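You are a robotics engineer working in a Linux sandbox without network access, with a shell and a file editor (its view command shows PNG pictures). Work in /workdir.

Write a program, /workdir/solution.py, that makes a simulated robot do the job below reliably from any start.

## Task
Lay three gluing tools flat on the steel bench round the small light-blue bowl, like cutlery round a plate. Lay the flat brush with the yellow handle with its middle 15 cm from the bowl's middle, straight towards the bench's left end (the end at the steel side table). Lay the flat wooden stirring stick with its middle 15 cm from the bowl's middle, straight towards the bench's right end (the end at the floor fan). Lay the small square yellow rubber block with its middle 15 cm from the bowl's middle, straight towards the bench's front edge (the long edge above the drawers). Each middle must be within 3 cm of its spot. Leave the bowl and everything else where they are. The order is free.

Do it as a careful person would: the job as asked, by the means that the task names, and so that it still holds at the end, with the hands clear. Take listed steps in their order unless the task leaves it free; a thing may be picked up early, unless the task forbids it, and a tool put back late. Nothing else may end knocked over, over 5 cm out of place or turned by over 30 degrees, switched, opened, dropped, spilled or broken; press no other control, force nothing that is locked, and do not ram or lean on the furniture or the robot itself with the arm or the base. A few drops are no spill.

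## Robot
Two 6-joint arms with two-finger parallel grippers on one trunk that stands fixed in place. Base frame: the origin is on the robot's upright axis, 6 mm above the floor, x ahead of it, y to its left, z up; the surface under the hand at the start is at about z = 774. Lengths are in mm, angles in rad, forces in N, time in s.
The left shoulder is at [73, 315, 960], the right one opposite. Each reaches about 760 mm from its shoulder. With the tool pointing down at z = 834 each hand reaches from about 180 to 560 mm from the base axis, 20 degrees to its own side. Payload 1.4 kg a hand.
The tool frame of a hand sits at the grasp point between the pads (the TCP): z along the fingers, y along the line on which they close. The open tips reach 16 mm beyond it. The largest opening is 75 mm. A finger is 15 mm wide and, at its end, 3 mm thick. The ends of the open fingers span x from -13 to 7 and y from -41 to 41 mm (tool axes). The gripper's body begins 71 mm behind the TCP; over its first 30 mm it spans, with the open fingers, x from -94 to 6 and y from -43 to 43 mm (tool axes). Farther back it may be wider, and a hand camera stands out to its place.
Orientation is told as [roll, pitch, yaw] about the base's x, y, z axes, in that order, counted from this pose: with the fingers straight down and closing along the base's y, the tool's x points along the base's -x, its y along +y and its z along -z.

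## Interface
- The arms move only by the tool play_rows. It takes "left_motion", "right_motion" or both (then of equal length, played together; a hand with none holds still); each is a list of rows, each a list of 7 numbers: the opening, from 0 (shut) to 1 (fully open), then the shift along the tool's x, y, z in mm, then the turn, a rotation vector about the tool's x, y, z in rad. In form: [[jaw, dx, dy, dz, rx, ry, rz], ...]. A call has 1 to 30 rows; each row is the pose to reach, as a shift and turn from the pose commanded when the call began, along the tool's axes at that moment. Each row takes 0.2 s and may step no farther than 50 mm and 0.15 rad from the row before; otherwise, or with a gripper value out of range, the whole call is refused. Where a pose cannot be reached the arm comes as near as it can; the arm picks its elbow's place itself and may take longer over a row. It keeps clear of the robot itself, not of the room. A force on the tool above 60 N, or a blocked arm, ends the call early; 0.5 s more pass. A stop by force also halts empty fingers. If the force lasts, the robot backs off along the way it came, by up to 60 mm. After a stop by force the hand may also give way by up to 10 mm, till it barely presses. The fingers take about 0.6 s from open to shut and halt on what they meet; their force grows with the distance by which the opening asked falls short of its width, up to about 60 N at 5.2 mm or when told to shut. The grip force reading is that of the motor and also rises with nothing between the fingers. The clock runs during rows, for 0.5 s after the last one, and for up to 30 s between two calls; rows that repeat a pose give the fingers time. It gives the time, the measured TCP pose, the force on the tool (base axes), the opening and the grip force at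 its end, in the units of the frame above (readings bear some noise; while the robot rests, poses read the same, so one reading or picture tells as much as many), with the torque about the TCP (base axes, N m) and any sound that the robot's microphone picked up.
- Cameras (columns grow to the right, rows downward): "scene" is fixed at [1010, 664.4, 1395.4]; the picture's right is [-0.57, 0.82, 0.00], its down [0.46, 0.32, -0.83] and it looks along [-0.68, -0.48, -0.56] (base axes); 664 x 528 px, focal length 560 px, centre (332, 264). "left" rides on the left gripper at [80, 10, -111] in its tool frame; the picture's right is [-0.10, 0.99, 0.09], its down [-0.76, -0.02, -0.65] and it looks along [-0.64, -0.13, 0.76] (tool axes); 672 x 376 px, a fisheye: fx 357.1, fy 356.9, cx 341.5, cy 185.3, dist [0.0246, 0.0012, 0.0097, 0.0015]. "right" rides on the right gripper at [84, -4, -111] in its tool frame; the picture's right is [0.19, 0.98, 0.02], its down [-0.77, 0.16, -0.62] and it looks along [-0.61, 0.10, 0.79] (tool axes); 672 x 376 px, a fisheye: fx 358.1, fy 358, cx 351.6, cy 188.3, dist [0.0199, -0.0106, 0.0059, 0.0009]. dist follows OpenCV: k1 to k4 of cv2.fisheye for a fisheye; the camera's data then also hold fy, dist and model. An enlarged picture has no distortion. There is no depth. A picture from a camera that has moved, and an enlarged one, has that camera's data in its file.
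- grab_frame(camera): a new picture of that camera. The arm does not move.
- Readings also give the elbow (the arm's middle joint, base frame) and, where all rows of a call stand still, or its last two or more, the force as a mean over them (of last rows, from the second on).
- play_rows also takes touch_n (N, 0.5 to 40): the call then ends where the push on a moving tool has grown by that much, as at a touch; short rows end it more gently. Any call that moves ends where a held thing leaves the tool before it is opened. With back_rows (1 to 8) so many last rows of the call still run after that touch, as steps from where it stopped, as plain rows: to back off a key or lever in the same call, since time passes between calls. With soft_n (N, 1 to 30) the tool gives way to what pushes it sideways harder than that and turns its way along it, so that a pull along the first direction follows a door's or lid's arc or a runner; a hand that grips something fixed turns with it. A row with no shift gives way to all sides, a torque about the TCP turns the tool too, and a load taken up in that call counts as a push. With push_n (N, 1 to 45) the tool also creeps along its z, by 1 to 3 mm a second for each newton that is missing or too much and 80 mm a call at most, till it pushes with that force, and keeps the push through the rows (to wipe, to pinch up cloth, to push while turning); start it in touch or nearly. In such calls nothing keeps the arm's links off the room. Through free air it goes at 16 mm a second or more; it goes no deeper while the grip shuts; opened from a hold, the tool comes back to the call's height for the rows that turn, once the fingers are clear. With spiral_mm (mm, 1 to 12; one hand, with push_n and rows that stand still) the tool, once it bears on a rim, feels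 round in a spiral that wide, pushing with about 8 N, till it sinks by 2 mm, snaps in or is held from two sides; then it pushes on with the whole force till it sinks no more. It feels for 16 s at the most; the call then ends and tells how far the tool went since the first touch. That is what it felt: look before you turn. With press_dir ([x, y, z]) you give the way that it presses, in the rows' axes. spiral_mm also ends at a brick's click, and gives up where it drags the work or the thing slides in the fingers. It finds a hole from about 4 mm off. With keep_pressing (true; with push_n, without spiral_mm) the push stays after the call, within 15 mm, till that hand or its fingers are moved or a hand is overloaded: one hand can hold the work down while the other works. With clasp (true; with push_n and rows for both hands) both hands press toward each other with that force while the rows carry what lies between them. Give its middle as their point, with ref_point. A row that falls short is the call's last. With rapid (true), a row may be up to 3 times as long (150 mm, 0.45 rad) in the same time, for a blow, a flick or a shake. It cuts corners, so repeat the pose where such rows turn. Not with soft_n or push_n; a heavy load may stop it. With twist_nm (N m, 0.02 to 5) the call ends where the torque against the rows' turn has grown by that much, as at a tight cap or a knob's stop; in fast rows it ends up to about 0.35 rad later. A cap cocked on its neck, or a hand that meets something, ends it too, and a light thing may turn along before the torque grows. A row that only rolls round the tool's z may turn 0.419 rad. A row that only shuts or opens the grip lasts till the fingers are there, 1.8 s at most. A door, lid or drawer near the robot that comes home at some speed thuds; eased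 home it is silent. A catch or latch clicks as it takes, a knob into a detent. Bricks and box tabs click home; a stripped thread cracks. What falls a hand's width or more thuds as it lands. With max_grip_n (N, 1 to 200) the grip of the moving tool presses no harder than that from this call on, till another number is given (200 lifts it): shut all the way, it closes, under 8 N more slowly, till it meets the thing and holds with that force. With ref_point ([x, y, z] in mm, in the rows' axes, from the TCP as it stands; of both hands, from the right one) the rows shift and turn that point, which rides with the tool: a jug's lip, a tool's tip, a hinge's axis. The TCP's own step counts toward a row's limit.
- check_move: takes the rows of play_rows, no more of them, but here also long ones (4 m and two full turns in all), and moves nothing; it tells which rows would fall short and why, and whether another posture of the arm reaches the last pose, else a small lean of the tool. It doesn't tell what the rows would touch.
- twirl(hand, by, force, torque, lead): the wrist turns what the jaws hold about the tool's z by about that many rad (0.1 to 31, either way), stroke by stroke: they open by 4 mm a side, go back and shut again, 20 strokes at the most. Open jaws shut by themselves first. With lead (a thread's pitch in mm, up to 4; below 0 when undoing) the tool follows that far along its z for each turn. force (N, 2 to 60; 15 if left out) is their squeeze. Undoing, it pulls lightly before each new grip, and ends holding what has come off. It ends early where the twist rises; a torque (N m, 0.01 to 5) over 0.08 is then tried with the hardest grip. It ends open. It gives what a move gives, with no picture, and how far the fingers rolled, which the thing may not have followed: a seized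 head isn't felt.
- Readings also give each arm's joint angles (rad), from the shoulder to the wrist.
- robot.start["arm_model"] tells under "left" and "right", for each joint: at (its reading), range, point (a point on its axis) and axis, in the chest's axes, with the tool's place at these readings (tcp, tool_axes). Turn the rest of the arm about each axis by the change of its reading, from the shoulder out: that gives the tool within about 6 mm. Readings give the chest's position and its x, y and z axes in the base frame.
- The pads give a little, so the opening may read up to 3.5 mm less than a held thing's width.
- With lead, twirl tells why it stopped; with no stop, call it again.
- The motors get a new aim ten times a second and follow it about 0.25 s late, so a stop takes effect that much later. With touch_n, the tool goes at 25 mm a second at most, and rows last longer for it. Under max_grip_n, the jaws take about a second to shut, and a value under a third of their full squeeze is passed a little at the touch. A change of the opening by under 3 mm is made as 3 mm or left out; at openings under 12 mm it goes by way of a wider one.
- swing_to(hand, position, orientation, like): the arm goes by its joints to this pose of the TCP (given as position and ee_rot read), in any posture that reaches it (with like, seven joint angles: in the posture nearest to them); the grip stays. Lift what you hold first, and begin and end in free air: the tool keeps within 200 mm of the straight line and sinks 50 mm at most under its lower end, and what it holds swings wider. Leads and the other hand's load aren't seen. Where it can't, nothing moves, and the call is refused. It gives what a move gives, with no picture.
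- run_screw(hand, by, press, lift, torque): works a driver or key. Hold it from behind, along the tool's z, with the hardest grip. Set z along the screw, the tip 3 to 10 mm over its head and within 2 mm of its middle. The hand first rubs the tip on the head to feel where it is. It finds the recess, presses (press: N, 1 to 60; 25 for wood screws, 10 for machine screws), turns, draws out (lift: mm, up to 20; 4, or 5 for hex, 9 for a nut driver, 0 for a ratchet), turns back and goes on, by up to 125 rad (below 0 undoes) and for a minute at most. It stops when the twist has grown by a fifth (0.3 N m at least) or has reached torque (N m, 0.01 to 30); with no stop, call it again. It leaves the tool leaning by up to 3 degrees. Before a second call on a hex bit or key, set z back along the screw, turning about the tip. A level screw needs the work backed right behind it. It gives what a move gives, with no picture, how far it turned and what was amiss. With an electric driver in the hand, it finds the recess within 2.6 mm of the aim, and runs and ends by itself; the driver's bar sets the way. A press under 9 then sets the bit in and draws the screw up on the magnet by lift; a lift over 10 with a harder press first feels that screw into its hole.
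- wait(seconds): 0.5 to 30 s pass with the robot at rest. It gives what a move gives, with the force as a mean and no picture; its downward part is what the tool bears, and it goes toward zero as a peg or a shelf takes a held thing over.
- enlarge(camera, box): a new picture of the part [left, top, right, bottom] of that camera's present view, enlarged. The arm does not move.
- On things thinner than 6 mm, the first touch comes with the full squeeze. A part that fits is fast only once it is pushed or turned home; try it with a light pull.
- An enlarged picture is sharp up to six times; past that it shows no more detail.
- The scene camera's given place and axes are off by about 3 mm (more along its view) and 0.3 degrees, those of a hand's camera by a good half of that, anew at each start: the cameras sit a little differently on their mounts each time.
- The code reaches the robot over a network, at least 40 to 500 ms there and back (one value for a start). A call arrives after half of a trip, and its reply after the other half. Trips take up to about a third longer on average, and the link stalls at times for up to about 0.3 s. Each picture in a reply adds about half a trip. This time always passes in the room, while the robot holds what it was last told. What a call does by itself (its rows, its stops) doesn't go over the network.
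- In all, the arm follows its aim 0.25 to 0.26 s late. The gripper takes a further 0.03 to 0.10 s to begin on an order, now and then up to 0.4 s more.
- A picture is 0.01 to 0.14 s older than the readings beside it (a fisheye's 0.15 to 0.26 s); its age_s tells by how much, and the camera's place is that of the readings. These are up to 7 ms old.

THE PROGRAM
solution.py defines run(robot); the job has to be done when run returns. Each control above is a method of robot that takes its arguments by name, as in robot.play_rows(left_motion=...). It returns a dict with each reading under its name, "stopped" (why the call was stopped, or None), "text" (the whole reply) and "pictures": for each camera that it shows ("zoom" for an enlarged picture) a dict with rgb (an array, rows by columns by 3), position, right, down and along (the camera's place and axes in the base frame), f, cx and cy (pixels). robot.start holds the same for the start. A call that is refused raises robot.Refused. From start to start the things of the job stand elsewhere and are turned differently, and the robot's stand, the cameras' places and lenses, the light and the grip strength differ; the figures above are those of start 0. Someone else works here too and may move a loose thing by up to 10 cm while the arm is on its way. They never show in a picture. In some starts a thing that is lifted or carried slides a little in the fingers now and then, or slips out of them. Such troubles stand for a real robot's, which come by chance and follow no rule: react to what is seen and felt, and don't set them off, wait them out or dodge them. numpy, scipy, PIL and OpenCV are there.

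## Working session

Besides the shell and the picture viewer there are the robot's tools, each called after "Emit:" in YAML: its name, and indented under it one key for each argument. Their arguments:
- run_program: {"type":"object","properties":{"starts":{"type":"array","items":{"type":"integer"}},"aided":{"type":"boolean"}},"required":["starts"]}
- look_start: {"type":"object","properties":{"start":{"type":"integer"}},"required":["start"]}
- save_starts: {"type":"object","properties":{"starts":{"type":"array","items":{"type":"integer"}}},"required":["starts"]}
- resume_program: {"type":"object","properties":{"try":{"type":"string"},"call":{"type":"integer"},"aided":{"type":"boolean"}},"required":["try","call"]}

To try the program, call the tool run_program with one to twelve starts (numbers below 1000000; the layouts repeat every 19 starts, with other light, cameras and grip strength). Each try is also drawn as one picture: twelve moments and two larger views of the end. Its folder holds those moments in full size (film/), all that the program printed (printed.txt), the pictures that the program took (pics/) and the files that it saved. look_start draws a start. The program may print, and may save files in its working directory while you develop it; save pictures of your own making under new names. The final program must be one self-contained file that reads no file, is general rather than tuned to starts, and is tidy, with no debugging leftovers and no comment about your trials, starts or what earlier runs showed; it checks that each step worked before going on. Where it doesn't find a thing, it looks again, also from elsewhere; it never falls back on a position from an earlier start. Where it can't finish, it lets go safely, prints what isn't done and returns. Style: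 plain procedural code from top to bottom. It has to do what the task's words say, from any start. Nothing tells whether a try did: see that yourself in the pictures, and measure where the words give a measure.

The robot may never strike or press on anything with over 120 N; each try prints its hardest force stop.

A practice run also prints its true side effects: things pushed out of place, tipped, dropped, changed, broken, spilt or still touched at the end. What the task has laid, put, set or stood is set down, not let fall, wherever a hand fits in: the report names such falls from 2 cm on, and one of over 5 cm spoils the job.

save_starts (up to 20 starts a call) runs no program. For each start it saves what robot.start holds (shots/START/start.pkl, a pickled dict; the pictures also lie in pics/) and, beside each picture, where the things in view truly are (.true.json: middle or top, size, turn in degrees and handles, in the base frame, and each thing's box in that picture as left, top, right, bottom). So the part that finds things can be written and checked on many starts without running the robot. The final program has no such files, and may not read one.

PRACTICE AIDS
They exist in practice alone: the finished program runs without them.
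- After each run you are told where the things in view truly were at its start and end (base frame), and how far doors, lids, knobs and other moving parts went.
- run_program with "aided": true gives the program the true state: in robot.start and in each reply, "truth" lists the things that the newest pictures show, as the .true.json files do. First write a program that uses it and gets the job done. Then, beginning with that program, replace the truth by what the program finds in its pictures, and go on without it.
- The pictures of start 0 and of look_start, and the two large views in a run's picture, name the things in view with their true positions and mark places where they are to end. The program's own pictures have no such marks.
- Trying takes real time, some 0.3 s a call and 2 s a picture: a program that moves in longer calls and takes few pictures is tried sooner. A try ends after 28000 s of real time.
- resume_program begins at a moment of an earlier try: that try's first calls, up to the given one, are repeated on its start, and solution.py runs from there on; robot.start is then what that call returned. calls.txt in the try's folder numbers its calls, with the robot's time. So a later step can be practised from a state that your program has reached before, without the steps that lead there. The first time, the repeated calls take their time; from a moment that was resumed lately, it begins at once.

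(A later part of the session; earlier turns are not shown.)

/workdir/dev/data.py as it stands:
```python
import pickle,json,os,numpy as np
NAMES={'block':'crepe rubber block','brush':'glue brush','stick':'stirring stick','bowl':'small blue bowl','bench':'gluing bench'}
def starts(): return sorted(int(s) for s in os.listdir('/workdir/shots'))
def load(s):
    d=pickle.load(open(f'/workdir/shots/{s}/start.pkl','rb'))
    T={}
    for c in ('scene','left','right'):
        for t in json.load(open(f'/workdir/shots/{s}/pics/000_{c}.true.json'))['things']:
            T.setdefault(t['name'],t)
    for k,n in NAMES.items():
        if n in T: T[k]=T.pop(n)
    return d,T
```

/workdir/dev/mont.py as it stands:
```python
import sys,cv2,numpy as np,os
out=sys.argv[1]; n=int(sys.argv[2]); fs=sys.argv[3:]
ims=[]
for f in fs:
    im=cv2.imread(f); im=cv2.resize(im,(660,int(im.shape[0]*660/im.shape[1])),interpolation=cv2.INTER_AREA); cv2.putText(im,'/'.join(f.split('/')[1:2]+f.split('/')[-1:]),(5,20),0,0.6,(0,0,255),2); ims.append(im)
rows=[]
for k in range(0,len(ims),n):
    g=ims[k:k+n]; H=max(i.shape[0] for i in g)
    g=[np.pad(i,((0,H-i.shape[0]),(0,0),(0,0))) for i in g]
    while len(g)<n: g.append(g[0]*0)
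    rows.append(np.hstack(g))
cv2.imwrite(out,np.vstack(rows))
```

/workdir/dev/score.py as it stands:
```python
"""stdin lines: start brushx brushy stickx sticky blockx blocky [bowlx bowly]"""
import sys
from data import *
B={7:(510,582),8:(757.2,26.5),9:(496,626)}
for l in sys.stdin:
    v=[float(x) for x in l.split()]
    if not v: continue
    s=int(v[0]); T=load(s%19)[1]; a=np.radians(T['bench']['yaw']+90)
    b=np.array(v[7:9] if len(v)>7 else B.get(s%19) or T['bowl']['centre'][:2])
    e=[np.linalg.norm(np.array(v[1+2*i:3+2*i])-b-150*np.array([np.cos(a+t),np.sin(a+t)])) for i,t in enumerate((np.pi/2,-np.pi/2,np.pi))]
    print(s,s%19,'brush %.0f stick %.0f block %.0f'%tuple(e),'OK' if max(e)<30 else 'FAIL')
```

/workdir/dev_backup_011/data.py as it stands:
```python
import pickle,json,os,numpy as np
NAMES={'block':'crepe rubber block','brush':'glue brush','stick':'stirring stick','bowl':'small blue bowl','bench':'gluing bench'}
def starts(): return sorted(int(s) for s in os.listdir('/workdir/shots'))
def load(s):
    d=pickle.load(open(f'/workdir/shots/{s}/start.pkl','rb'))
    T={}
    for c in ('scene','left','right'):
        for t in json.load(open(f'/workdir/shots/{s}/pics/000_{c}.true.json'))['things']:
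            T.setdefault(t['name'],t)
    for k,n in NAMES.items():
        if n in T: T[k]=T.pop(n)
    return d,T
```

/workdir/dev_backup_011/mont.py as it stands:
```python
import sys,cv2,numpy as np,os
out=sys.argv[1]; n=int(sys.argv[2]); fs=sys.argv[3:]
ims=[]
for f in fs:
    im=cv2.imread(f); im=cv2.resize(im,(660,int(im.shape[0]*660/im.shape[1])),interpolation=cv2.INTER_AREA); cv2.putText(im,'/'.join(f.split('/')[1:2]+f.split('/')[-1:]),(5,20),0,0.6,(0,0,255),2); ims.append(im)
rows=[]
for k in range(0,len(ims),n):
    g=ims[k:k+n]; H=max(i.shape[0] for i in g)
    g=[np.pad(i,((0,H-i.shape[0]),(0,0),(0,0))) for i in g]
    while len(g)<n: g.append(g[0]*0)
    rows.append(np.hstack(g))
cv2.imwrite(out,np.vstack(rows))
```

Emit:
run_program:
  starts: [7023,7024,7025,7026,7027,7028,7029,7030,7031,7032,7033,7034]
  aided: false

```text
start 7023: the program ran to its end; ended at 125 s after 90 calls; force stops 0; side effects: none; picture: runs/020_start7023/film.png
truly, at the start (base frame, mm): glue brush middle [598.0, 325.0, 783.0], turned -4.0 degrees; gluing bench middle [795.0, -318.0, 387.0], turned -96.0 degrees; stirring stick middle [411.0, -275.0, 781.0], turned -20.0 degrees; crepe rubber block middle [344.0, 120.0, 789.0], turned 145.0 degrees; open upper on the side table middle [540.0, 602.0, 797.0]; small blue bowl middle [606.0, -24.0, 802.0], turned -96.0 degrees
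truly, at the end (base frame, mm): glue brush middle [629.0, 122.0, 783.0], turned -6.0 degrees; gluing bench middle [795.0, -318.0, 387.0], turned -96.0 degrees; stirring stick middle [597.0, -173.0, 781.0], turned -7.0 degrees; crepe rubber block middle [457.0, -8.0, 789.0], turned 176.0 degrees; small blue bowl middle [606.0, -24.0, 802.0], turned -96.0 degrees
truly, parts that move: top drawer slides from 0 (shut) to 360 (open) mm: 0 at the start, 0 to 0 on the way, 0 at the end
Done: the block lies 1 mm from its spot.
Done: the brush lies 9 mm from its spot.
Done: the stick lies 6 mm from its spot.

start 7024: the program ran to its end; ended at 142 s after 92 calls; force stops 0; side effects: none; picture: runs/020_start7024/film.png
truly, at the start (base frame, mm): glue brush middle [376.0, 127.0, 778.0], turned 17.0 degrees; gluing bench middle [768.0, -259.0, 382.0], turned -93.0 degrees; stirring stick middle [420.0, -370.0, 776.0], turned -18.0 degrees; crepe rubber block middle [331.0, 20.0, 784.0], turned -54.0 degrees; small blue bowl middle [527.0, -69.0, 797.0], turned -93.0 degrees
truly, at the end (base frame, mm): glue brush middle [541.0, 81.0, 778.0], turned -1.0 degrees; gluing bench middle [768.0, -259.0, 382.0], turned -93.0 degrees; stirring stick middle [523.0, -218.0, 776.0], turned -3.0 degrees; crepe rubber block middle [374.0, -58.0, 784.0], turned -93.0 degrees; small blue bowl middle [527.0, -69.0, 797.0], turned -93.0 degrees; screw cap middle [638.0, -454.0, 975.0], turned 21.0 degrees; bottle of glue middle [638.0, -454.0, 876.0], turned 21.0 degrees; blue foam offcut middle [533.0, -524.0, 774.0]
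Done: the block lies 4 mm from its spot.
Done: the brush lies 6 mm from its spot.
Done: the stick lies 2 mm from its spot.

start 7025: the program ran to its end; ended at 135 s after 98 calls; force stops 0; side effects: none; picture: runs/020_start7025/film.png
truly, at the start (base frame, mm): glue brush middle [647.0, 232.0, 787.0], turned 8.0 degrees; gluing bench middle [973.0, -366.0, 392.0], turned -94.0 degrees; stirring stick middle [609.0, -373.0, 785.0], turned -24.0 degrees; crepe rubber block middle [596.0, 126.0, 794.0], turned 99.0 degrees; open upper on the side table middle [678.0, 542.0, 802.0]
truly, at the end (base frame, mm): glue brush middle [744.0, 91.0, 787.0], turned -4.0 degrees; gluing bench middle [973.0, -366.0, 392.0], turned -94.0 degrees; stirring stick middle [729.0, -200.0, 785.0], turned -4.0 degrees; crepe rubber block middle [583.0, -47.0, 794.0], turned 76.0 degrees
truly, parts that move: top drawer slides from 0 (shut) to 360 (open) mm: 0 at the start, 0 to 0 on the way, 0 at the end; middle drawer slides from 0 (shut) to 360 (open) mm: 0 at the start, 0 to 0 on the way, 0 at the end
Done: the block lies 1 mm from its spot.
Done: the brush lies 3 mm from its spot.
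Done: the stick lies 10 mm from its spot.

start 7026: the program ran to its end; ended at 127 s after 98 calls; force stops 0; side effects: none; picture: runs/020_start7026/film.png
truly, at the start (base frame, mm): glue brush middle [501.0, 290.0, 795.0], turned 19.0 degrees; gluing bench middle [727.0, -202.0, 399.0], turned -94.0 degrees; stirring stick middle [358.0, -405.0, 793.0], turned -23.0 degrees; crepe rubber block middle [255.0, 186.0, 802.0], turned 59.0 degrees; small blue bowl middle [493.0, -32.0, 815.0], turned -94.0 degrees; open upper on the side table middle [441.0, 708.0, 810.0]; screw cap middle [582.0, -389.0, 993.0], turned -50.0 degrees; bottle of glue middle [582.0, -389.0, 893.0], turned -50.0 degrees; blue foam offcut middle [486.0, -463.0, 791.0]
truly, at the end (base frame, mm): glue brush middle [507.0, 112.0, 795.0], turned -4.0 degrees; gluing bench middle [727.0, -202.0, 399.0], turned -94.0 degrees; stirring stick middle [490.0, -173.0, 793.0], turned -2.0 degrees; crepe rubber block middle [342.0, -26.0, 802.0], turned 89.0 degrees; small blue bowl middle [493.0, -32.0, 815.0], turned -94.0 degrees; screw cap middle [582.0, -389.0, 993.0], turned -50.0 degrees; bottle of glue middle [582.0, -389.0, 893.0], turned -50.0 degrees; blue foam offcut middle [486.0, -463.0, 791.0]
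truly, parts that move: top drawer slides from 0 (shut) to 360 (open) mm: 0 at the start, 0 to 0 on the way, 0 at the end; middle drawer slides from 0 (shut) to 360 (open) mm: 0 at the start, 0 to 0 on the way, 0 at the end
Done: the block lies 6 mm from its spot.
Done: the brush lies 7 mm from its spot.
Done: the stick lies 11 mm from its spot.

start 7027: the program ran to its end; ended at 203 s after 136 calls; force stops 0; side effects: none; picture: runs/020_start7027/film.png
truly, at the start (base frame, mm): glue brush middle [435.0, 228.0, 781.0], turned 7.0 degrees; gluing bench middle [745.0, -321.0, 385.0], turned -96.0 degrees; stirring stick middle [403.0, -343.0, 779.0], turned -34.0 degrees; crepe rubber block middle [343.0, 72.0, 788.0], turned 129.0 degrees; small blue bowl middle [494.0, -45.0, 800.0], turned -96.0 degrees
truly, at the end (base frame, mm): glue brush middle [514.0, 103.0, 781.0], turned -5.0 degrees; gluing bench middle [745.0, -321.0, 385.0], turned -96.0 degrees; stirring stick middle [481.0, -201.0, 779.0], turned -6.0 degrees; crepe rubber block middle [335.0, -29.0, 788.0], turned 172.0 degrees; small blue bowl middle [494.0, -45.0, 800.0], turned -96.0 degrees
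truly, parts that move: top drawer slides from 0 (shut) to 360 (open) mm: 0 at the start, 0 to 0 on the way, 0 at the end
The brush didn't get to its spot in the fingers.
The brush didn't get to its spot in the fingers.
Done: the block lies 11 mm from its spot.
Done: the brush lies 4 mm from its spot.
Done: the stick lies 3 mm from its spot.

start 7028: the program ran to its end; ended at 116 s after 87 calls; force stops 0; side effects: none; picture: runs/020_start7028/film.png
truly, at the start (base frame, mm): glue brush middle [535.0, 266.0, 780.0], turned 4.0 degrees; gluing bench middle [787.0, -294.0, 384.0], turned -93.0 degrees; stirring stick middle [450.0, -206.0, 778.0], turned -23.0 degrees; crepe rubber block middle [342.0, 54.0, 787.0], turned 180.0 degrees; small blue bowl middle [571.0, -49.0, 799.0], turned -93.0 degrees; open upper on the side table middle [488.0, 613.0, 795.0]; screw cap middle [663.0, -461.0, 978.0], turned -55.0 degrees; bottle of glue middle [663.0, -461.0, 878.0], turned -55.0 degrees
truly, at the end (base frame, mm): glue brush middle [581.0, 100.0, 780.0], turned -5.0 degrees; gluing bench middle [787.0, -294.0, 384.0], turned -93.0 degrees; stirring stick middle [564.0, -191.0, 778.0], turned -6.0 degrees; crepe rubber block middle [416.0, -32.0, 787.0], turned 85.0 degrees; small blue bowl middle [571.0, -49.0, 799.0], turned -93.0 degrees; screw cap middle [663.0, -461.0, 978.0], turned -55.0 degrees
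Done: the block lies 10 mm from its spot.
Done: the brush lies 3 mm from its spot.
Done: the stick lies 3 mm from its spot.

start 7029: the program ran to its end; ended at 159 s after 113 calls; force stops 0; side effects: none; picture: runs/020_start7029/film.png
truly, at the start (base frame, mm): glue brush middle [419.0, 341.0, 780.0], turned 28.0 degrees; gluing bench middle [848.0, -184.0, 384.0], turned -86.0 degrees; stirring stick middle [428.0, -162.0, 778.0], turned -5.0 degrees; crepe rubber block middle [367.0, 131.0, 787.0], turned 27.0 degrees; open upper on the side table middle [440.0, 679.0, 795.0]; small blue bowl middle [570.0, 94.0, 799.0], turned -86.0 degrees
truly, at the end (base frame, mm): glue brush middle [563.0, 242.0, 780.0], turned 4.0 degrees; gluing bench middle [848.0, -184.0, 384.0], turned -86.0 degrees; stirring stick middle [581.0, -49.0, 778.0], turned 4.0 degrees; crepe rubber block middle [418.0, 85.0, 787.0], turned 94.0 degrees; small blue bowl middle [570.0, 94.0, 799.0], turned -86.0 degrees; open upper on the side table middle [440.0, 679.0, 795.0]
truly, parts that move: top drawer slides from 0 (shut) to 360 (open) mm: 0 at the start, 0 to 0 on the way, 0 at the end
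The brush didn't get to its spot in the fingers.
Done: the block lies 2 mm from its spot.
Done: the brush lies 3 mm from its spot.
Done: the stick lies 6 mm from its spot.

start 7030: the program ran to its end; ended at 128 s after 90 calls; force stops 0; side effects: none; picture: runs/020_start7030/film.png
truly, at the start (base frame, mm): glue brush middle [520.0, 412.0, 780.0], turned -7.0 degrees; gluing bench middle [813.0, -203.0, 384.0], turned -91.0 degrees; stirring stick middle [480.0, -243.0, 778.0], turned -6.0 degrees; crepe rubber block middle [422.0, 274.0, 786.0], turned -51.0 degrees; open upper on the side table middle [478.0, 691.0, 794.0]; small blue bowl middle [570.0, 104.0, 799.0], turned -91.0 degrees
truly, at the end (base frame, mm): glue brush middle [578.0, 248.0, 780.0], turned 0.0 degrees; gluing bench middle [813.0, -203.0, 384.0], turned -91.0 degrees; stirring stick middle [575.0, -48.0, 778.0], turned 0.0 degrees; crepe rubber block middle [422.0, 105.0, 786.0], turned -94.0 degrees; small blue bowl middle [570.0, 104.0, 799.0], turned -91.0 degrees; screw cap middle [656.0, -379.0, 977.0], turned 14.0 degrees; bottle of glue middle [656.0, -379.0, 878.0], turned 14.0 degrees; blue foam offcut middle [586.0, -476.0, 776.0]
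truly, parts that move: top drawer slides from 0 (shut) to 360 (open) mm: 0 at the start, 0 to 0 on the way, 0 at the end; middle drawer slides from 0 (shut) to 360 (open) mm: 0 at the start, 0 to 0 on the way, 0 at the end
Done: the block lies 1 mm from its spot.
Done: the brush lies 5 mm from its spot.
Done: the stick lies 5 mm from its spot.

start 7031: the program ran to its end; ended at 166 s after 133 calls; force stops 0; side effects: none; picture: runs/020_start7031/film.png
truly, at the start (base frame, mm): glue brush middle [380.0, 462.0, 781.0], turned 24.0 degrees; gluing bench middle [826.0, -122.0, 385.0], turned -84.0 degrees; stirring stick middle [463.0, -427.0, 779.0], turned -10.0 degrees; crepe rubber block middle [296.0, 229.0, 788.0], turned 103.0 degrees; small blue bowl middle [540.0, 30.0, 801.0], turned -84.0 degrees
truly, at the end (base frame, mm): glue brush middle [530.0, 179.0, 781.0], turned 5.0 degrees; gluing bench middle [826.0, -122.0, 385.0], turned -84.0 degrees; stirring stick middle [566.0, -114.0, 779.0], turned 13.0 degrees; crepe rubber block middle [384.0, 10.0, 788.0], turned 96.0 degrees; small blue bowl middle [540.0, 30.0, 801.0], turned -84.0 degrees; blue foam offcut middle [634.0, -420.0, 778.0]
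truly, parts that move: top drawer slides from 0 (shut) to 360 (open) mm: 0 at the start, 0 to 0 on the way, 0 at the end; middle drawer slides from 0 (shut) to 360 (open) mm: 0 at the start, 0 to 0 on the way, 0 at the end
Done: the block lies 11 mm from its spot.
Done: the brush lies 2 mm from its spot.
Done: the stick lies 10 mm from its spot.

start 7032: the program ran to its end; ended at 128 s after 90 calls; force stops 0; side effects: none; picture: runs/020_start7032/film.png
truly, at the start (base frame, mm): glue brush middle [304.0, 336.0, 779.0], turned 10.0 degrees; gluing bench middle [816.0, -60.0, 383.0], turned -83.0 degrees; stirring stick middle [385.0, -264.0, 777.0], turned 3.0 degrees; crepe rubber block middle [392.0, 278.0, 786.0], turned 89.0 degrees; small blue bowl middle [540.0, 168.0, 798.0], turned -83.0 degrees; pink glue basin middle [764.0, 430.0, 831.0], turned -83.0 degrees
truly, at the end (base frame, mm): glue brush middle [529.0, 315.0, 779.0], turned 7.0 degrees; gluing bench middle [816.0, -60.0, 383.0], turned -83.0 degrees; stirring stick middle [561.0, 23.0, 777.0], turned 6.0 degrees; crepe rubber block middle [394.0, 153.0, 786.0], turned 95.0 degrees; small blue bowl middle [540.0, 168.0, 798.0], turned -83.0 degrees
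truly, parts that move: top drawer slides from 0 (shut) to 360 (open) mm: 0 at the start, 0 to 0 on the way, 0 at the end; middle drawer slides from 0 (shut) to 360 (open) mm: 0 at the start, 0 to 0 on the way, 0 at the end
Done: the block lies 3 mm from its spot.
Done: the brush lies 3 mm from its spot.
Done: the stick lies 4 mm from its spot.

start 7033: the program ran to its end; ended at 145 s after 100 calls; force stops 0; side effects: none; picture: runs/020_start7033/film.png
truly, at the start (base frame, mm): glue brush middle [550.0, 401.0, 785.0], turned 23.0 degrees; gluing bench middle [826.0, -147.0, 389.0], turned -88.0 degrees; stirring stick middle [390.0, -116.0, 783.0], turned -34.0 degrees; crepe rubber block middle [437.0, 257.0, 791.0], turned 119.0 degrees; open upper on the side table middle [445.0, 728.0, 799.0]; small blue bowl middle [588.0, 104.0, 804.0], turned -88.0 degrees
truly, at the end (base frame, mm): glue brush middle [591.0, 261.0, 785.0], turned 3.0 degrees; gluing bench middle [826.0, -147.0, 389.0], turned -88.0 degrees; stirring stick middle [595.0, -52.0, 783.0], turned -10.0 degrees; crepe rubber block middle [443.0, 102.0, 791.0], turned 91.0 degrees; small blue bowl middle [588.0, 104.0, 804.0], turned -88.0 degrees; top drawer middle [440.0, -496.0, 648.0], slid to 0.0 (shut 0.0, open 360.0); bottle of glue middle [730.0, -325.0, 883.0], turned -59.0 degrees
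truly, parts that move: top drawer slides from 0 (shut) to 360 (open) mm: 0 at the start, 0 to 0 on the way, 0 at the end
Done: the block lies 4 mm from its spot.
Done: the brush lies 10 mm from its spot.
Done: the stick lies 8 mm from its spot.

start 7034: the program ran to its end; ended at 188 s after 134 calls; force stops 0; side effects: none; picture: runs/020_start7034/film.png
truly, at the start (base frame, mm): glue brush middle [341.0, 479.0, 782.0], turned -5.0 degrees; gluing bench middle [767.0, -116.0, 386.0], turned -86.0 degrees; stirring stick middle [367.0, -288.0, 780.0], turned -30.0 degrees; crepe rubber block middle [270.0, 231.0, 788.0], turned 110.0 degrees; small blue bowl middle [536.0, 66.0, 801.0], turned -86.0 degrees
truly, at the end (base frame, mm): glue brush middle [529.0, 217.0, 782.0], turned 7.0 degrees; gluing bench middle [767.0, -116.0, 386.0], turned -86.0 degrees; stirring stick middle [555.0, -77.0, 780.0], turned 5.0 degrees; crepe rubber block middle [386.0, 67.0, 788.0], turned -172.0 degrees; small blue bowl middle [536.0, 66.0, 801.0], turned -86.0 degrees; blue foam offcut middle [565.0, -407.0, 778.0]; screw cap middle [695.0, -284.0, 979.0], turned 27.0 degrees; bottle of glue middle [695.0, -284.0, 880.0], turned 27.0 degrees; top drawer middle [393.0, -477.0, 645.0], slid to 0.0 (shut 0.0, open 360.0)
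truly, parts that move: top drawer slides from 0 (shut) to 360 (open) mm: 0 at the start, 0 to 0 on the way, 0 at the end; middle drawer slides from 0 (shut) to 360 (open) mm: 0 at the start, 0 to 0 on the way, 0 at the end
Done: the block lies 10 mm from its spot.
Done: the brush lies 1 mm from its spot.
Done: the stick lies 8 mm from its spot.
```

```bash
cd /workdir/dev && python3 - <<'E'
from data import *
for s in starts():
    if s%19==14: T=load(s)[1]; print(s, T.get('bowl',{}).get('centre'))
E
python3 score.py <<'E'
7023 629 122 597 -173 457 -8
7024 541 81 523 -218 374 -58
7026 507 112 490 -173 342 -26
7027 514 103 481 -201 335 -29
7028 581 100 564 -191 416 -32
7029 563 242 581 -49 418 85
7030 578 248 575 -48 422 105
7031 530 179 566 -114 384 10
7032 529 315 561 23 394 153
7033 591 261 595 -52 443 102
7034 529 217 555 -77 386 67
7025 744 91 729 -200 583 -47
E
cat ../runs/020_start7027/calls.txt | grep -v -E "s (play_rows|grab_frame|wait|enlarge|check_move)$" | head
```

```text
14 [728.0, -56.0, 807.0]
33 [728.0, -56.0, 807.0]
52 None
5011 None
900006 None
7023 12 brush 8 stick 7 block 0 OK
7024 13 brush 6 stick 4 block 4 OK
7026 15 brush 7 stick 11 block 5 OK
7027 16 brush 4 stick 7 block 10 OK
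7028 17 brush 2 stick 8 block 11 OK
7029 18 brush 4 stick 7 block 3 OK
7030 0 brush 8 stick 8 block 3 OK
7031 1 brush 6 stick 12 block 8 OK
7032 2 brush 8 stick 5 block 4 OK
7033 3 brush 11 stick 6 block 6 OK
7034 4 brush 4 stick 11 block 11 OK
7025 14 brush 6 stick 13 block 5 OK
```

View /workdir/runs/020_start7025/film.png

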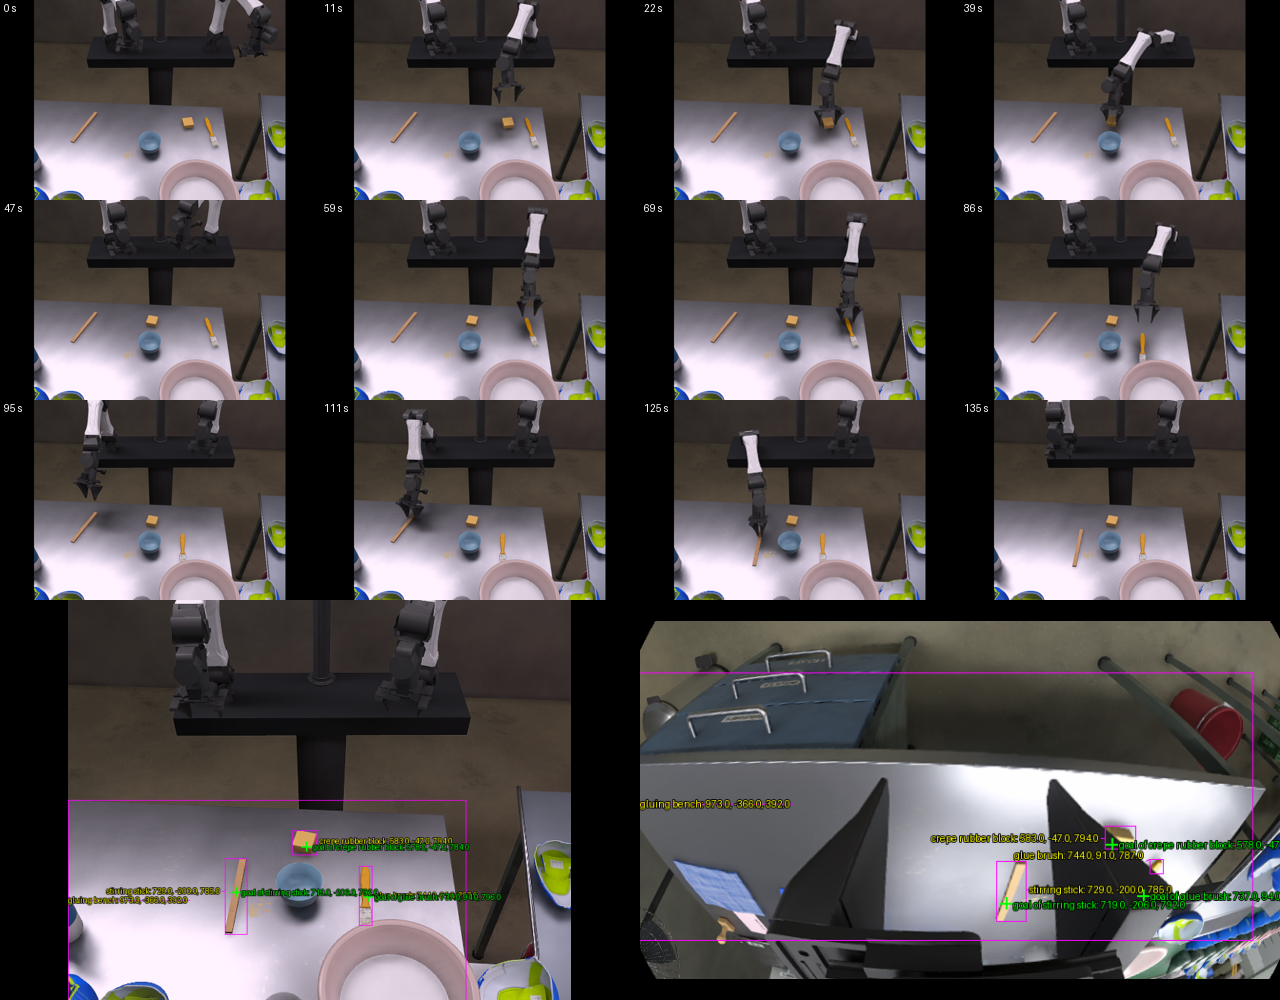

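Emit:
run_program:
  starts: [7035,7036,7037,7038,7039,7040,7041,424242,313131,777001,650123,88888]
  aided: false

```text
start 7035: the program ran to its end; ended at 223 s after 157 calls; force stops 0; side effects: none; picture: runs/021_start7035/film.png
truly, at the start (base frame, mm): glue brush middle [374.0, 413.0, 781.0], turned 34.0 degrees; gluing bench middle [843.0, -80.0, 385.0], turned -84.0 degrees; stirring stick middle [477.0, -294.0, 779.0], turned -16.0 degrees; crepe rubber block middle [314.0, 135.0, 788.0], turned -9.0 degrees; small blue bowl middle [542.0, 72.0, 800.0], turned -84.0 degrees
truly, at the end (base frame, mm): glue brush middle [528.0, 215.0, 781.0], turned 2.0 degrees; gluing bench middle [843.0, -80.0, 385.0], turned -84.0 degrees; stirring stick middle [561.0, -77.0, 779.0], turned 3.0 degrees; crepe rubber block middle [396.0, 56.0, 788.0], turned -84.0 degrees; small blue bowl middle [542.0, 72.0, 800.0], turned -84.0 degrees; screw cap middle [729.0, -294.0, 979.0], turned -65.0 degrees; blue foam offcut middle [653.0, -380.0, 777.0]
truly, parts that move: top drawer slides from 0 (shut) to 360 (open) mm: 0 at the start, 0 to 0 on the way, 0 at the end; middle drawer slides from 0 (shut) to 360 (open) mm: 0 at the start, 0 to 0 on the way, 0 at the end
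The stick didn't get to its spot in the fingers.
Done: the block lies 3 mm from its spot.
Done: the brush lies 7 mm from its spot.
Done: the stick lies 1 mm from its spot.

start 7036: the program ran to its end; ended at 159 s after 124 calls; force stops 0; side effects: none; picture: runs/021_start7036/film.png
truly, at the start (base frame, mm): glue brush middle [617.0, -360.0, 793.0], turned -49.0 degrees; gluing bench middle [462.0, -969.0, 397.0], turned -134.0 degrees; stirring stick middle [197.0, -755.0, 791.0], turned -60.0 degrees; crepe rubber block middle [434.0, -302.0, 799.0], turned 119.0 degrees; small blue bowl middle [493.0, -609.0, 812.0], turned -134.0 degrees
truly, at the end (base frame, mm): glue brush middle [605.0, -502.0, 793.0], turned -48.0 degrees; gluing bench middle [462.0, -969.0, 397.0], turned -134.0 degrees; stirring stick middle [385.0, -720.0, 791.0], turned -48.0 degrees; crepe rubber block middle [393.0, -499.0, 799.0], turned 42.0 degrees; small blue bowl middle [493.0, -609.0, 812.0], turned -134.0 degrees
truly, parts that move: top drawer slides from 0 (shut) to 360 (open) mm: 0 at the start, 0 to 0 on the way, 0 at the end
The brush didn't get to its spot in the fingers.
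Done: the block lies 10 mm from its spot.
Done: the brush lies 6 mm from its spot.
Done: the stick lies 5 mm from its spot.

start 7037: the program ran to its end; ended at 166 s after 121 calls; force stops 0; side effects: none; picture: runs/021_start7037/film.png
truly, at the start (base frame, mm): glue brush middle [247.0, 719.0, 789.0], turned 68.0 degrees; gluing bench middle [883.0, 516.0, 393.0], turned -49.0 degrees; stirring stick middle [628.0, 112.0, 787.0], turned 34.0 degrees; crepe rubber block middle [267.0, 610.0, 796.0], turned 75.0 degrees
truly, at the end (base frame, mm): glue brush middle [410.0, 693.0, 789.0], turned 40.0 degrees; gluing bench middle [883.0, 516.0, 393.0], turned -49.0 degrees; stirring stick middle [621.0, 458.0, 787.0], turned 41.0 degrees; crepe rubber block middle [391.0, 482.0, 796.0], turned 132.0 degrees; small blue bowl middle [510.0, 582.0, 808.0], turned -49.0 degrees
truly, parts that move: top drawer slides from 0 (shut) to 360 (open) mm: 0 at the start, 0 to 0 on the way, 0 at the end; middle drawer slides from 0 (shut) to 360 (open) mm: 0 at the start, 0 to 0 on the way, 0 at the end
I didn't get hold of the stick.
Done: the block lies 7 mm from its spot.
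Done: the brush lies 2 mm from its spot.
Done: the stick lies 12 mm from its spot.

start 7038: the program ran to its end; ended at 152 s after 111 calls; force stops 0; side effects: none; picture: runs/021_start7038/film.png
truly, at the start (base frame, mm): glue brush middle [619.0, 398.0, 790.0], turned -7.0 degrees; gluing bench middle [975.0, -186.0, 394.0], turned -96.0 degrees; stirring stick middle [524.0, -281.0, 788.0], turned -15.0 degrees; crepe rubber block middle [592.0, 119.0, 796.0], turned -21.0 degrees
truly, at the end (base frame, mm): glue brush middle [779.0, 177.0, 790.0], turned -9.0 degrees; gluing bench middle [975.0, -186.0, 394.0], turned -96.0 degrees; stirring stick middle [745.0, -122.0, 788.0], turned 7.0 degrees; crepe rubber block middle [605.0, 40.0, 796.0], turned -7.0 degrees
truly, parts that move: top drawer slides from 0 (shut) to 360 (open) mm: 0 at the start, 0 to 0 on the way, 0 at the end; middle drawer slides from 0 (shut) to 360 (open) mm: 0 at the start, 0 to 0 on the way, 0 at the end
Done: the block lies 4 mm from its spot.
Done: the brush lies 3 mm from its spot.
Done: the stick lies 5 mm from its spot.

start 7039: the program ran to its end; ended at 125 s after 87 calls; force stops 0; side effects: none; picture: runs/021_start7039/film.png
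truly, at the start (base frame, mm): glue brush middle [205.0, 700.0, 788.0], turned 73.0 degrees; gluing bench middle [860.0, 606.0, 392.0], turned -41.0 degrees; stirring stick middle [584.0, 362.0, 786.0], turned 24.0 degrees; crepe rubber block middle [264.0, 623.0, 795.0], turned 85.0 degrees; open upper on the side table middle [-42.0, 916.0, 803.0]; small blue bowl middle [496.0, 626.0, 808.0], turned -41.0 degrees
truly, at the end (base frame, mm): glue brush middle [381.0, 719.0, 788.0], turned 49.0 degrees; gluing bench middle [860.0, 606.0, 392.0], turned -41.0 degrees; stirring stick middle [615.0, 531.0, 786.0], turned 51.0 degrees; crepe rubber block middle [394.0, 515.0, 795.0], turned 50.0 degrees; small blue bowl middle [496.0, 626.0, 808.0], turned -41.0 degrees
truly, parts that move: top drawer slides from 0 (shut) to 360 (open) mm: 0 at the start, 0 to 0 on the way, 0 at the end
Done: the block lies 11 mm from its spot.
Done: the brush lies 1 mm from its spot.
Done: the stick lies 3 mm from its spot.

start 7040: the program ran to its end; ended at 133 s after 107 calls; force stops 0; side effects: none; picture: runs/021_start7040/film.png
truly, at the start (base frame, mm): glue brush middle [537.0, 370.0, 777.0], turned -2.0 degrees; gluing bench middle [825.0, -205.0, 381.0], turned -89.0 degrees; stirring stick middle [474.0, -310.0, 775.0], turned -38.0 degrees; crepe rubber block middle [332.0, 309.0, 783.0], turned 81.0 degrees; small blue bowl middle [554.0, 91.0, 796.0], turned -89.0 degrees; open upper on the side table middle [467.0, 679.0, 791.0]
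truly, at the end (base frame, mm): glue brush middle [555.0, 239.0, 777.0], turned 2.0 degrees; gluing bench middle [825.0, -205.0, 381.0], turned -89.0 degrees; stirring stick middle [558.0, -45.0, 775.0], turned -2.0 degrees; crepe rubber block middle [405.0, 92.0, 783.0], turned 93.0 degrees; small blue bowl middle [554.0, 91.0, 796.0], turned -89.0 degrees; open upper on the side table middle [467.0, 679.0, 791.0]
truly, parts that move: top drawer slides from 0 (shut) to 360 (open) mm: 0 at the start, 0 to 0 on the way, 0 at the end; middle drawer slides from 0 (shut) to 360 (open) mm: 0 at the start, 0 to 0 on the way, 0 at the end
Done: the block lies 3 mm from its spot.
Done: the brush lies 5 mm from its spot.
Done: the stick lies 14 mm from its spot.

start 7041: the program ran to its end; ended at 123 s after 89 calls; force stops 0; side effects: none; picture: runs/021_start7041/film.png
truly, at the start (base frame, mm): glue brush middle [431.0, 264.0, 795.0], turned 15.0 degrees; gluing bench middle [813.0, -152.0, 399.0], turned -85.0 degrees; stirring stick middle [492.0, -165.0, 793.0], turned 2.0 degrees; crepe rubber block middle [291.0, 218.0, 802.0], turned 131.0 degrees; small blue bowl middle [568.0, 100.0, 815.0], turned -85.0 degrees
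truly, at the end (base frame, mm): glue brush middle [558.0, 247.0, 795.0], turned 6.0 degrees; gluing bench middle [813.0, -152.0, 399.0], turned -85.0 degrees; stirring stick middle [586.0, -48.0, 793.0], turned 6.0 degrees; crepe rubber block middle [423.0, 88.0, 802.0], turned -175.0 degrees; small blue bowl middle [568.0, 100.0, 815.0], turned -85.0 degrees; blue foam offcut middle [616.0, -447.0, 791.0]; screw cap middle [737.0, -295.0, 993.0], turned -77.0 degrees; open upper on the side table middle [388.0, 703.0, 810.0]
truly, parts that move: top drawer slides from 0 (shut) to 360 (open) mm: 0 at the start, 0 to 0 on the way, 0 at the end
Done: the block lies 4 mm from its spot.
Done: the brush lies 4 mm from its spot.
Done: the stick lies 5 mm from its spot.

start 424242: the program ran to its end; ended at 180 s after 125 calls; force stops 0; side effects: none; picture: runs/021_start424242/film.png
truly, at the start (base frame, mm): glue brush middle [537.0, 370.0, 777.0], turned -2.0 degrees; gluing bench middle [825.0, -205.0, 381.0], turned -89.0 degrees; stirring stick middle [474.0, -310.0, 775.0], turned -38.0 degrees; crepe rubber block middle [332.0, 309.0, 783.0], turned 81.0 degrees; small blue bowl middle [554.0, 91.0, 796.0], turned -89.0 degrees; open upper on the side table middle [467.0, 679.0, 791.0]
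truly, at the end (base frame, mm): glue brush middle [552.0, 243.0, 777.0], turned 3.0 degrees; gluing bench middle [825.0, -205.0, 381.0], turned -89.0 degrees; stirring stick middle [554.0, -53.0, 775.0], turned -2.0 degrees; crepe rubber block middle [405.0, 91.0, 783.0], turned 93.0 degrees; small blue bowl middle [554.0, 91.0, 796.0], turned -89.0 degrees; screw cap middle [721.0, -339.0, 974.0], turned -19.0 degrees; open upper on the side table middle [467.0, 679.0, 791.0]
truly, parts that move: top drawer slides from 0 (shut) to 360 (open) mm: 0 at the start, 0 to 0 on the way, 0 at the end; middle drawer slides from 0 (shut) to 360 (open) mm: 0 at the start, 0 to 0 on the way, 0 at the end
Done: the block lies 4 mm from its spot.
Done: the brush lies 3 mm from its spot.
Done: the stick lies 1 mm from its spot.

start 313131: the program ran to its end; ended at 113 s after 97 calls; force stops 0; side effects: none; picture: runs/021_start313131/film.png
truly, at the start (base frame, mm): glue brush middle [431.0, 264.0, 795.0], turned 15.0 degrees; gluing bench middle [813.0, -152.0, 399.0], turned -85.0 degrees; stirring stick middle [492.0, -165.0, 793.0], turned 2.0 degrees; crepe rubber block middle [291.0, 218.0, 802.0], turned 131.0 degrees; small blue bowl middle [568.0, 100.0, 815.0], turned -85.0 degrees
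truly, at the end (base frame, mm): glue brush middle [562.0, 250.0, 795.0], turned 5.0 degrees; gluing bench middle [813.0, -152.0, 399.0], turned -85.0 degrees; stirring stick middle [585.0, -44.0, 793.0], turned 6.0 degrees; crepe rubber block middle [428.0, 90.0, 802.0], turned 95.0 degrees; small blue bowl middle [568.0, 100.0, 815.0], turned -85.0 degrees; blue foam offcut middle [616.0, -447.0, 791.0]; screw cap middle [737.0, -295.0, 993.0], turned -77.0 degrees
truly, parts that move: top drawer slides from 0 (shut) to 360 (open) mm: 0 at the start, 0 to 0 on the way, 0 at the end
Done: the block lies 9 mm from its spot.
Done: the brush lies 8 mm from its spot.
Done: the stick lies 5 mm from its spot.

start 777001: the program ran to its end; ended at 133 s after 110 calls; force stops 0; side effects: none; picture: runs/021_start777001/film.png
truly, at the start (base frame, mm): glue brush middle [500.0, 290.0, 795.0], turned 19.0 degrees; gluing bench middle [727.0, -202.0, 399.0], turned -94.0 degrees; stirring stick middle [358.0, -405.0, 793.0], turned -23.0 degrees; crepe rubber block middle [255.0, 186.0, 802.0], turned 59.0 degrees; small blue bowl middle [493.0, -32.0, 815.0], turned -94.0 degrees; open upper on the side table middle [441.0, 708.0, 810.0]; screw cap middle [582.0, -389.0, 993.0], turned -50.0 degrees; bottle of glue middle [582.0, -389.0, 893.0], turned -50.0 degrees; blue foam offcut middle [487.0, -463.0, 791.0]
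truly, at the end (base frame, mm): glue brush middle [508.0, 114.0, 795.0], turned -2.0 degrees; gluing bench middle [727.0, -202.0, 399.0], turned -94.0 degrees; stirring stick middle [485.0, -182.0, 793.0], turned -2.0 degrees; crepe rubber block middle [342.0, -26.0, 802.0], turned 89.0 degrees; small blue bowl middle [493.0, -32.0, 815.0], turned -94.0 degrees; screw cap middle [582.0, -389.0, 993.0], turned -50.0 degrees; bottle of glue middle [582.0, -389.0, 893.0], turned -50.0 degrees; blue foam offcut middle [487.0, -463.0, 791.0]; top drawer middle [307.0, -508.0, 658.0], slid to 0.0 (shut 0.0, open 360.0)
truly, parts that move: top drawer slides from 0 (shut) to 360 (open) mm: 0 at the start, 0 to 0 on the way, 0 at the end; middle drawer slides from 0 (shut) to 360 (open) mm: 0 at the start, 0 to 0 on the way, 0 at the end
The stick didn't get to its spot in the fingers.
Done: the block lies 6 mm from its spot.
Done: the brush lies 5 mm from its spot.
Done: the stick lies 4 mm from its spot.

start 650123: the program ran to its end; ended at 137 s after 96 calls; force stops 0; side effects: none; picture: runs/021_start650123/film.png
truly, at the start (base frame, mm): glue brush middle [520.0, 412.0, 780.0], turned -7.0 degrees; gluing bench middle [813.0, -203.0, 384.0], turned -91.0 degrees; stirring stick middle [480.0, -243.0, 778.0], turned -6.0 degrees; crepe rubber block middle [422.0, 274.0, 786.0], turned -51.0 degrees; open upper on the side table middle [478.0, 691.0, 794.0]; small blue bowl middle [570.0, 104.0, 799.0], turned -91.0 degrees
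truly, at the end (base frame, mm): glue brush middle [579.0, 251.0, 780.0], turned -4.0 degrees; gluing bench middle [813.0, -203.0, 384.0], turned -91.0 degrees; stirring stick middle [571.0, -41.0, 778.0], turned 0.0 degrees; crepe rubber block middle [418.0, 111.0, 786.0], turned -93.0 degrees; small blue bowl middle [570.0, 104.0, 799.0], turned -91.0 degrees
truly, parts that move: top drawer slides from 0 (shut) to 360 (open) mm: 0 at the start, 0 to 0 on the way, 0 at the end; middle drawer slides from 0 (shut) to 360 (open) mm: 0 at the start, 0 to 0 on the way, 0 at the end
Done: the block lies 6 mm from its spot.
Done: the brush lies 7 mm from its spot.
Done: the stick lies 2 mm from its spot.

start 88888: the program ran to its end; ended at 112 s after 93 calls; force stops 0; side effects: none; picture: runs/021_start88888/film.png
truly, at the start (base frame, mm): glue brush middle [617.0, -360.0, 793.0], turned -49.0 degrees; gluing bench middle [462.0, -969.0, 397.0], turned -134.0 degrees; stirring stick middle [197.0, -755.0, 791.0], turned -60.0 degrees; crepe rubber block middle [434.0, -302.0, 799.0], turned 119.0 degrees; small blue bowl middle [493.0, -609.0, 812.0], turned -134.0 degrees
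truly, at the end (base frame, mm): glue brush middle [601.0, -502.0, 793.0], turned -47.0 degrees; gluing bench middle [462.0, -969.0, 397.0], turned -134.0 degrees; stirring stick middle [388.0, -725.0, 791.0], turned -48.0 degrees; crepe rubber block middle [392.0, -502.0, 799.0], turned 41.0 degrees; small blue bowl middle [493.0, -609.0, 812.0], turned -134.0 degrees
truly, parts that move: top drawer slides from 0 (shut) to 360 (open) mm: 0 at the start, 0 to 0 on the way, 0 at the end
Done: the block lies 8 mm from its spot.
Done: the brush lies 5 mm from its spot.
Done: the stick lies 7 mm from its spot.
```

```bash
cd /workdir/dev && python3 score.py <<'E'
7035 528 215 561 -77 396 56
7036 605 -502 385 -720 393 -499
7037 410 693 621 458 391 482
7038 779 177 745 -122 605 40
7039 381 719 615 531 394 515
7040 555 239 558 -45 405 92
7041 558 247 586 -48 423 88
424242 552 243 554 -53 405 91
313131 562 250 585 -44 428 90
777001 508 114 485 -182 342 -26
650123 579 251 571 -41 418 111
88888 601 -502 388 -725 392 -502
E
cd ../runs/021_start7037; sed -n 55,100p calls.txt | tr '\n' ';'; ls pics/*.png | tr '\n' ' '
```

```text
7035 5 brush 6 stick 3 block 3 OK
7036 6 brush 8 stick 5 block 10 OK
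7037 7 brush 3 stick 17 block 6 OK
7038 8 brush 6 stick 4 block 4 OK
7039 9 brush 6 stick 7 block 4 OK
7040 10 brush 4 stick 14 block 4 OK
7041 11 brush 5 stick 5 block 4 OK
424242 10 brush 2 stick 7 block 3 OK
313131 11 brush 7 stick 6 block 10 OK
777001 15 brush 6 stick 2 block 5 OK
650123 0 brush 7 stick 6 block 5 OK
88888 6 brush 4 stick 8 block 7 OK
55 70.7 s play_rows;56 71.6 s play_rows;57 73.0 s play_rows;58 74.7 s play_rows;59 76.0 s play_rows;60 78.4 s play_rows;61 78.6 s grab_frame;62 82.2 s play_rows;63 82.3 s check_move;64 87.6 s play_rows;65 87.8 s grab_frame;66 90.3 s play_rows;67 91.5 s wait;68 91.6 s grab_frame;69 93.6 s play_rows;70 94.7 s wait;71 94.9 s grab_frame;72 97.3 s play_rows;73 98.4 s wait;74 98.6 s grab_frame;75 101.7 s play_rows;76 102.6 s play_rows;77 103.4 s play_rows;78 104.3 s play_rows;79 105.1 s play_rows;80 106.0 s play_rows;81 106.8 s play_rows;82 108.1 s play_rows;83 109.2 s wait;84 109.4 s grab_frame;85 110.5 s grab_frame;86 113.2 s play_rows;87 114.7 s play_rows;88 116.2 s play_rows;89 117.6 s play_rows;90 120.6 s play_rows;91 120.8 s grab_frame;92 123.9 s play_rows;93 124.0 s check_move;94 127.1 s play_rows;95 127.2 s grab_frame;96 130.1 s play_rows;97 131.2 s wait;98 131.4 s grab_frame;99 134.7 s play_rows;100 135.6 s play_rows;pics/000_left.png pics/000_right.png pics/000_scene.png pics/001_scene.png pics/002_zoom.png pics/003_zoom.png pics/004_zoom.png pics/008_scene.png pics/011_left.png pics/018_left.png pics/019_scene.png pics/035_scene.png pics/036_zoom.png pics/040_scene.png pics/043_left.png pics/047_left.png pics/054_left.png pics/055_scene.png pics/072_scene.png pics/077_scene.png pics/080_left.png pics/084_left.png pics/087_left.png pics/099_left.png pics/100_scene.png pics/107_scene.png pics/111_scene.png pics/114_left.png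 pics/121_left.png pics/122_scene.png pics/140_scene.png pics/141_zoom.png 
```

View /workdir/runs/021_start7037/film.png

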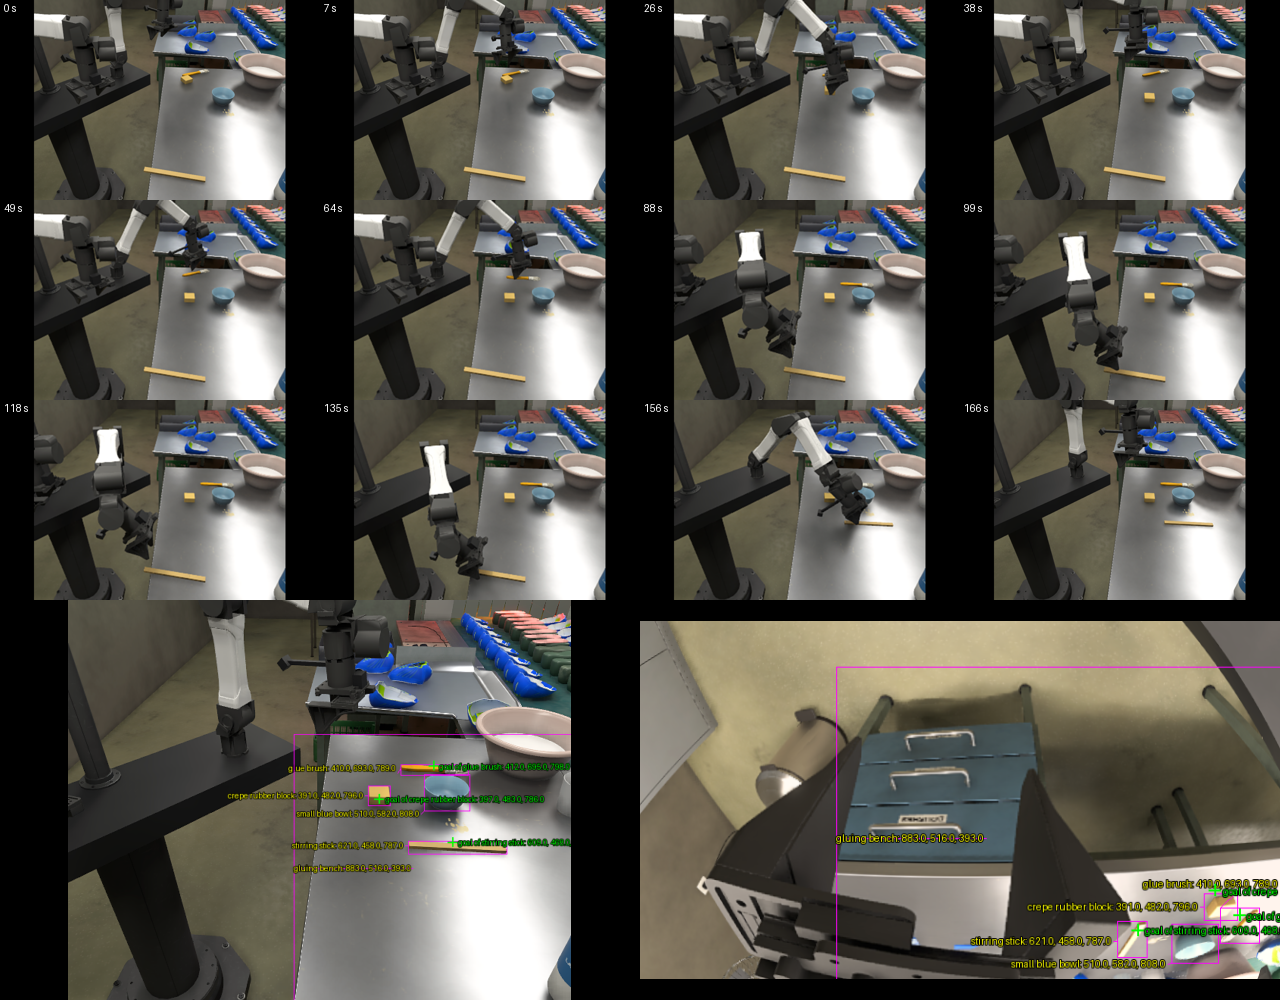

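```bash
cd /workdir/runs/021_start7037 && python3 ../../dev/mont.py /tmp/m.png 2 pics/080_left.png pics/084_left.png pics/087_left.png pics/099_left.png pics/114_left.png pics/121_left.png; python3 - <<'E'
import json
for n in (80,84,87,99,114,121):
    d=json.load(open(f'pics/{n:03d}_left.json')); print(n,d['position'],d['along'])
E
python3 ../../dev/mont.py /tmp/m2.png 2 pics/100_scene.png pics/122_scene.png; cat ../../dev/rp.py; grep -h -A22 "plan.*stick" ../019_start3009/debug.txt | cut -c1-190
```

```text
80 [476.5, 0.6, 869.2] [0.8526, 0.4777, -0.2118]
84 [464.8, 6.0, 846.5] [0.8409, 0.4864, -0.2376]
87 [466.9, 3.5, 865.6] [0.8529, 0.4752, -0.2162]
99 [461.0, -4.1, 825.4] [0.8555, 0.4713, -0.2145]
114 [475.0, 0.6, 866.8] [0.8516, 0.4797, -0.2115]
121 [472.5, 2.0, 821.9] [0.8499, 0.4839, -0.2081]
import json,cv2,numpy as np
def pic(path):
    d=json.load(open(path.replace('.png','.json')))
    d={k:(np.array(v) if isinstance(v,list) else v) for k,v in d.items()}
    d['rgb']=cv2.imread(path)[...,::-1].copy()
    return d
def half(zoom):
    return {**zoom, "rgb": cv2.resize(zoom["rgb"], None, fx=0.5, fy=0.5, interpolation=cv2.INTER_AREA),
            **{key: zoom[key] / 2 for key in ("f", "fy", "cx", "cy") if key in zoom}}
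   plan {'name': 'stick', 'hand': 'left', 'turn': 0, 'lean': 0.72, 'grip': -45, 'slack': 20, 'end': array([612.38, 469.05, 789.19,   0.71]), 'cost': 26.91}
   check every row is in reach
       89.1 left [568.2  73.5 891.7] [-0.002, -0.716, 0.607] [-12.3, 9.7, -2.2] 49.3  []
   bowl 0.9720257683528652 [514.92 583.   789.19   3.04] 0.9793560304970924
       91.7 left [592.5  90.5 838. ] [-0.005, -0.732, 0.614] [-0.4, -0.7, 2.1] 49.3  []
   near stick 0.61 [-7.78 -6.44 -1.88 -0.01 -0.03] [ 0.32  0.17 -0.23] 1.0
   near stick 0.921 [-12.1   -7.25  -6.56  -0.02  -0.09] [ 0.44  0.29 -0.11] 1.0
   near stick 0.887 [-27.41  -7.11  -6.31  -0.02  -0.12] [ 0.46  0.31 -0.08] 1.0
   near stick 0.747 [-28.99  -6.42  -2.32  -0.02  -0.1 ] [ 0.37  0.24 -0.13] 1.0
   near stick 0.955 [-11.91  -6.87  -4.11  -0.    -0.02] [ 0.38  0.22 -0.18] 1.0
   near stick 0.873 [-16.21  -7.46  -8.26  -0.02  -0.12] [ 0.46  0.31 -0.07] 1.0
   near stick 0.805 [-13.27  -7.    -5.05  -0.    -0.02] [ 0.38  0.26 -0.12] 1.0
   near stick 0.695 [-46.75  -6.53  -4.65  -0.02  -0.1 ] [ 0.35  0.22 -0.15] 1.0
   near stick 0.863 [-17.62  -7.87 -10.61  -0.02  -0.13] [ 0.44  0.3  -0.07] 1.0
   near stick 0.69 [-49.44  -7.22  -2.95  -0.02  -0.14] [ 0.35  0.22 -0.16] 1.0
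   near stick 0.857 [-45.07  -7.35  -7.64  -0.03  -0.15] [ 0.45  0.31 -0.06] 1.0
   near stick 0.678 [-51.36  -6.78  -1.38  -0.02  -0.16] [ 0.35  0.22 -0.16] 1.0
   near stick 0.677 [-55.98  -6.91  -6.04  -0.02  -0.14] [ 0.36  0.22 -0.15] 1.0
   near stick 0.98 [-0.59 -7.34 -7.09 -0.   -0.02] [ 0.38  0.23 -0.17] 1.0
   near stick 0.974 [-8.22 -7.01 -5.09 -0.   -0.02] [ 0.39  0.23 -0.16] 1.0
   near stick 0.918 [-12.9   -8.63 -15.09  -0.01  -0.07] [ 0.45  0.31 -0.09] 1.0
   aim [0.59 6.75 0.01]
       95.2 left [595.3  84.  826.6] [0.005, -0.712, 0.597] [-13.6, 8.0, -0.6] 49.3  []
```

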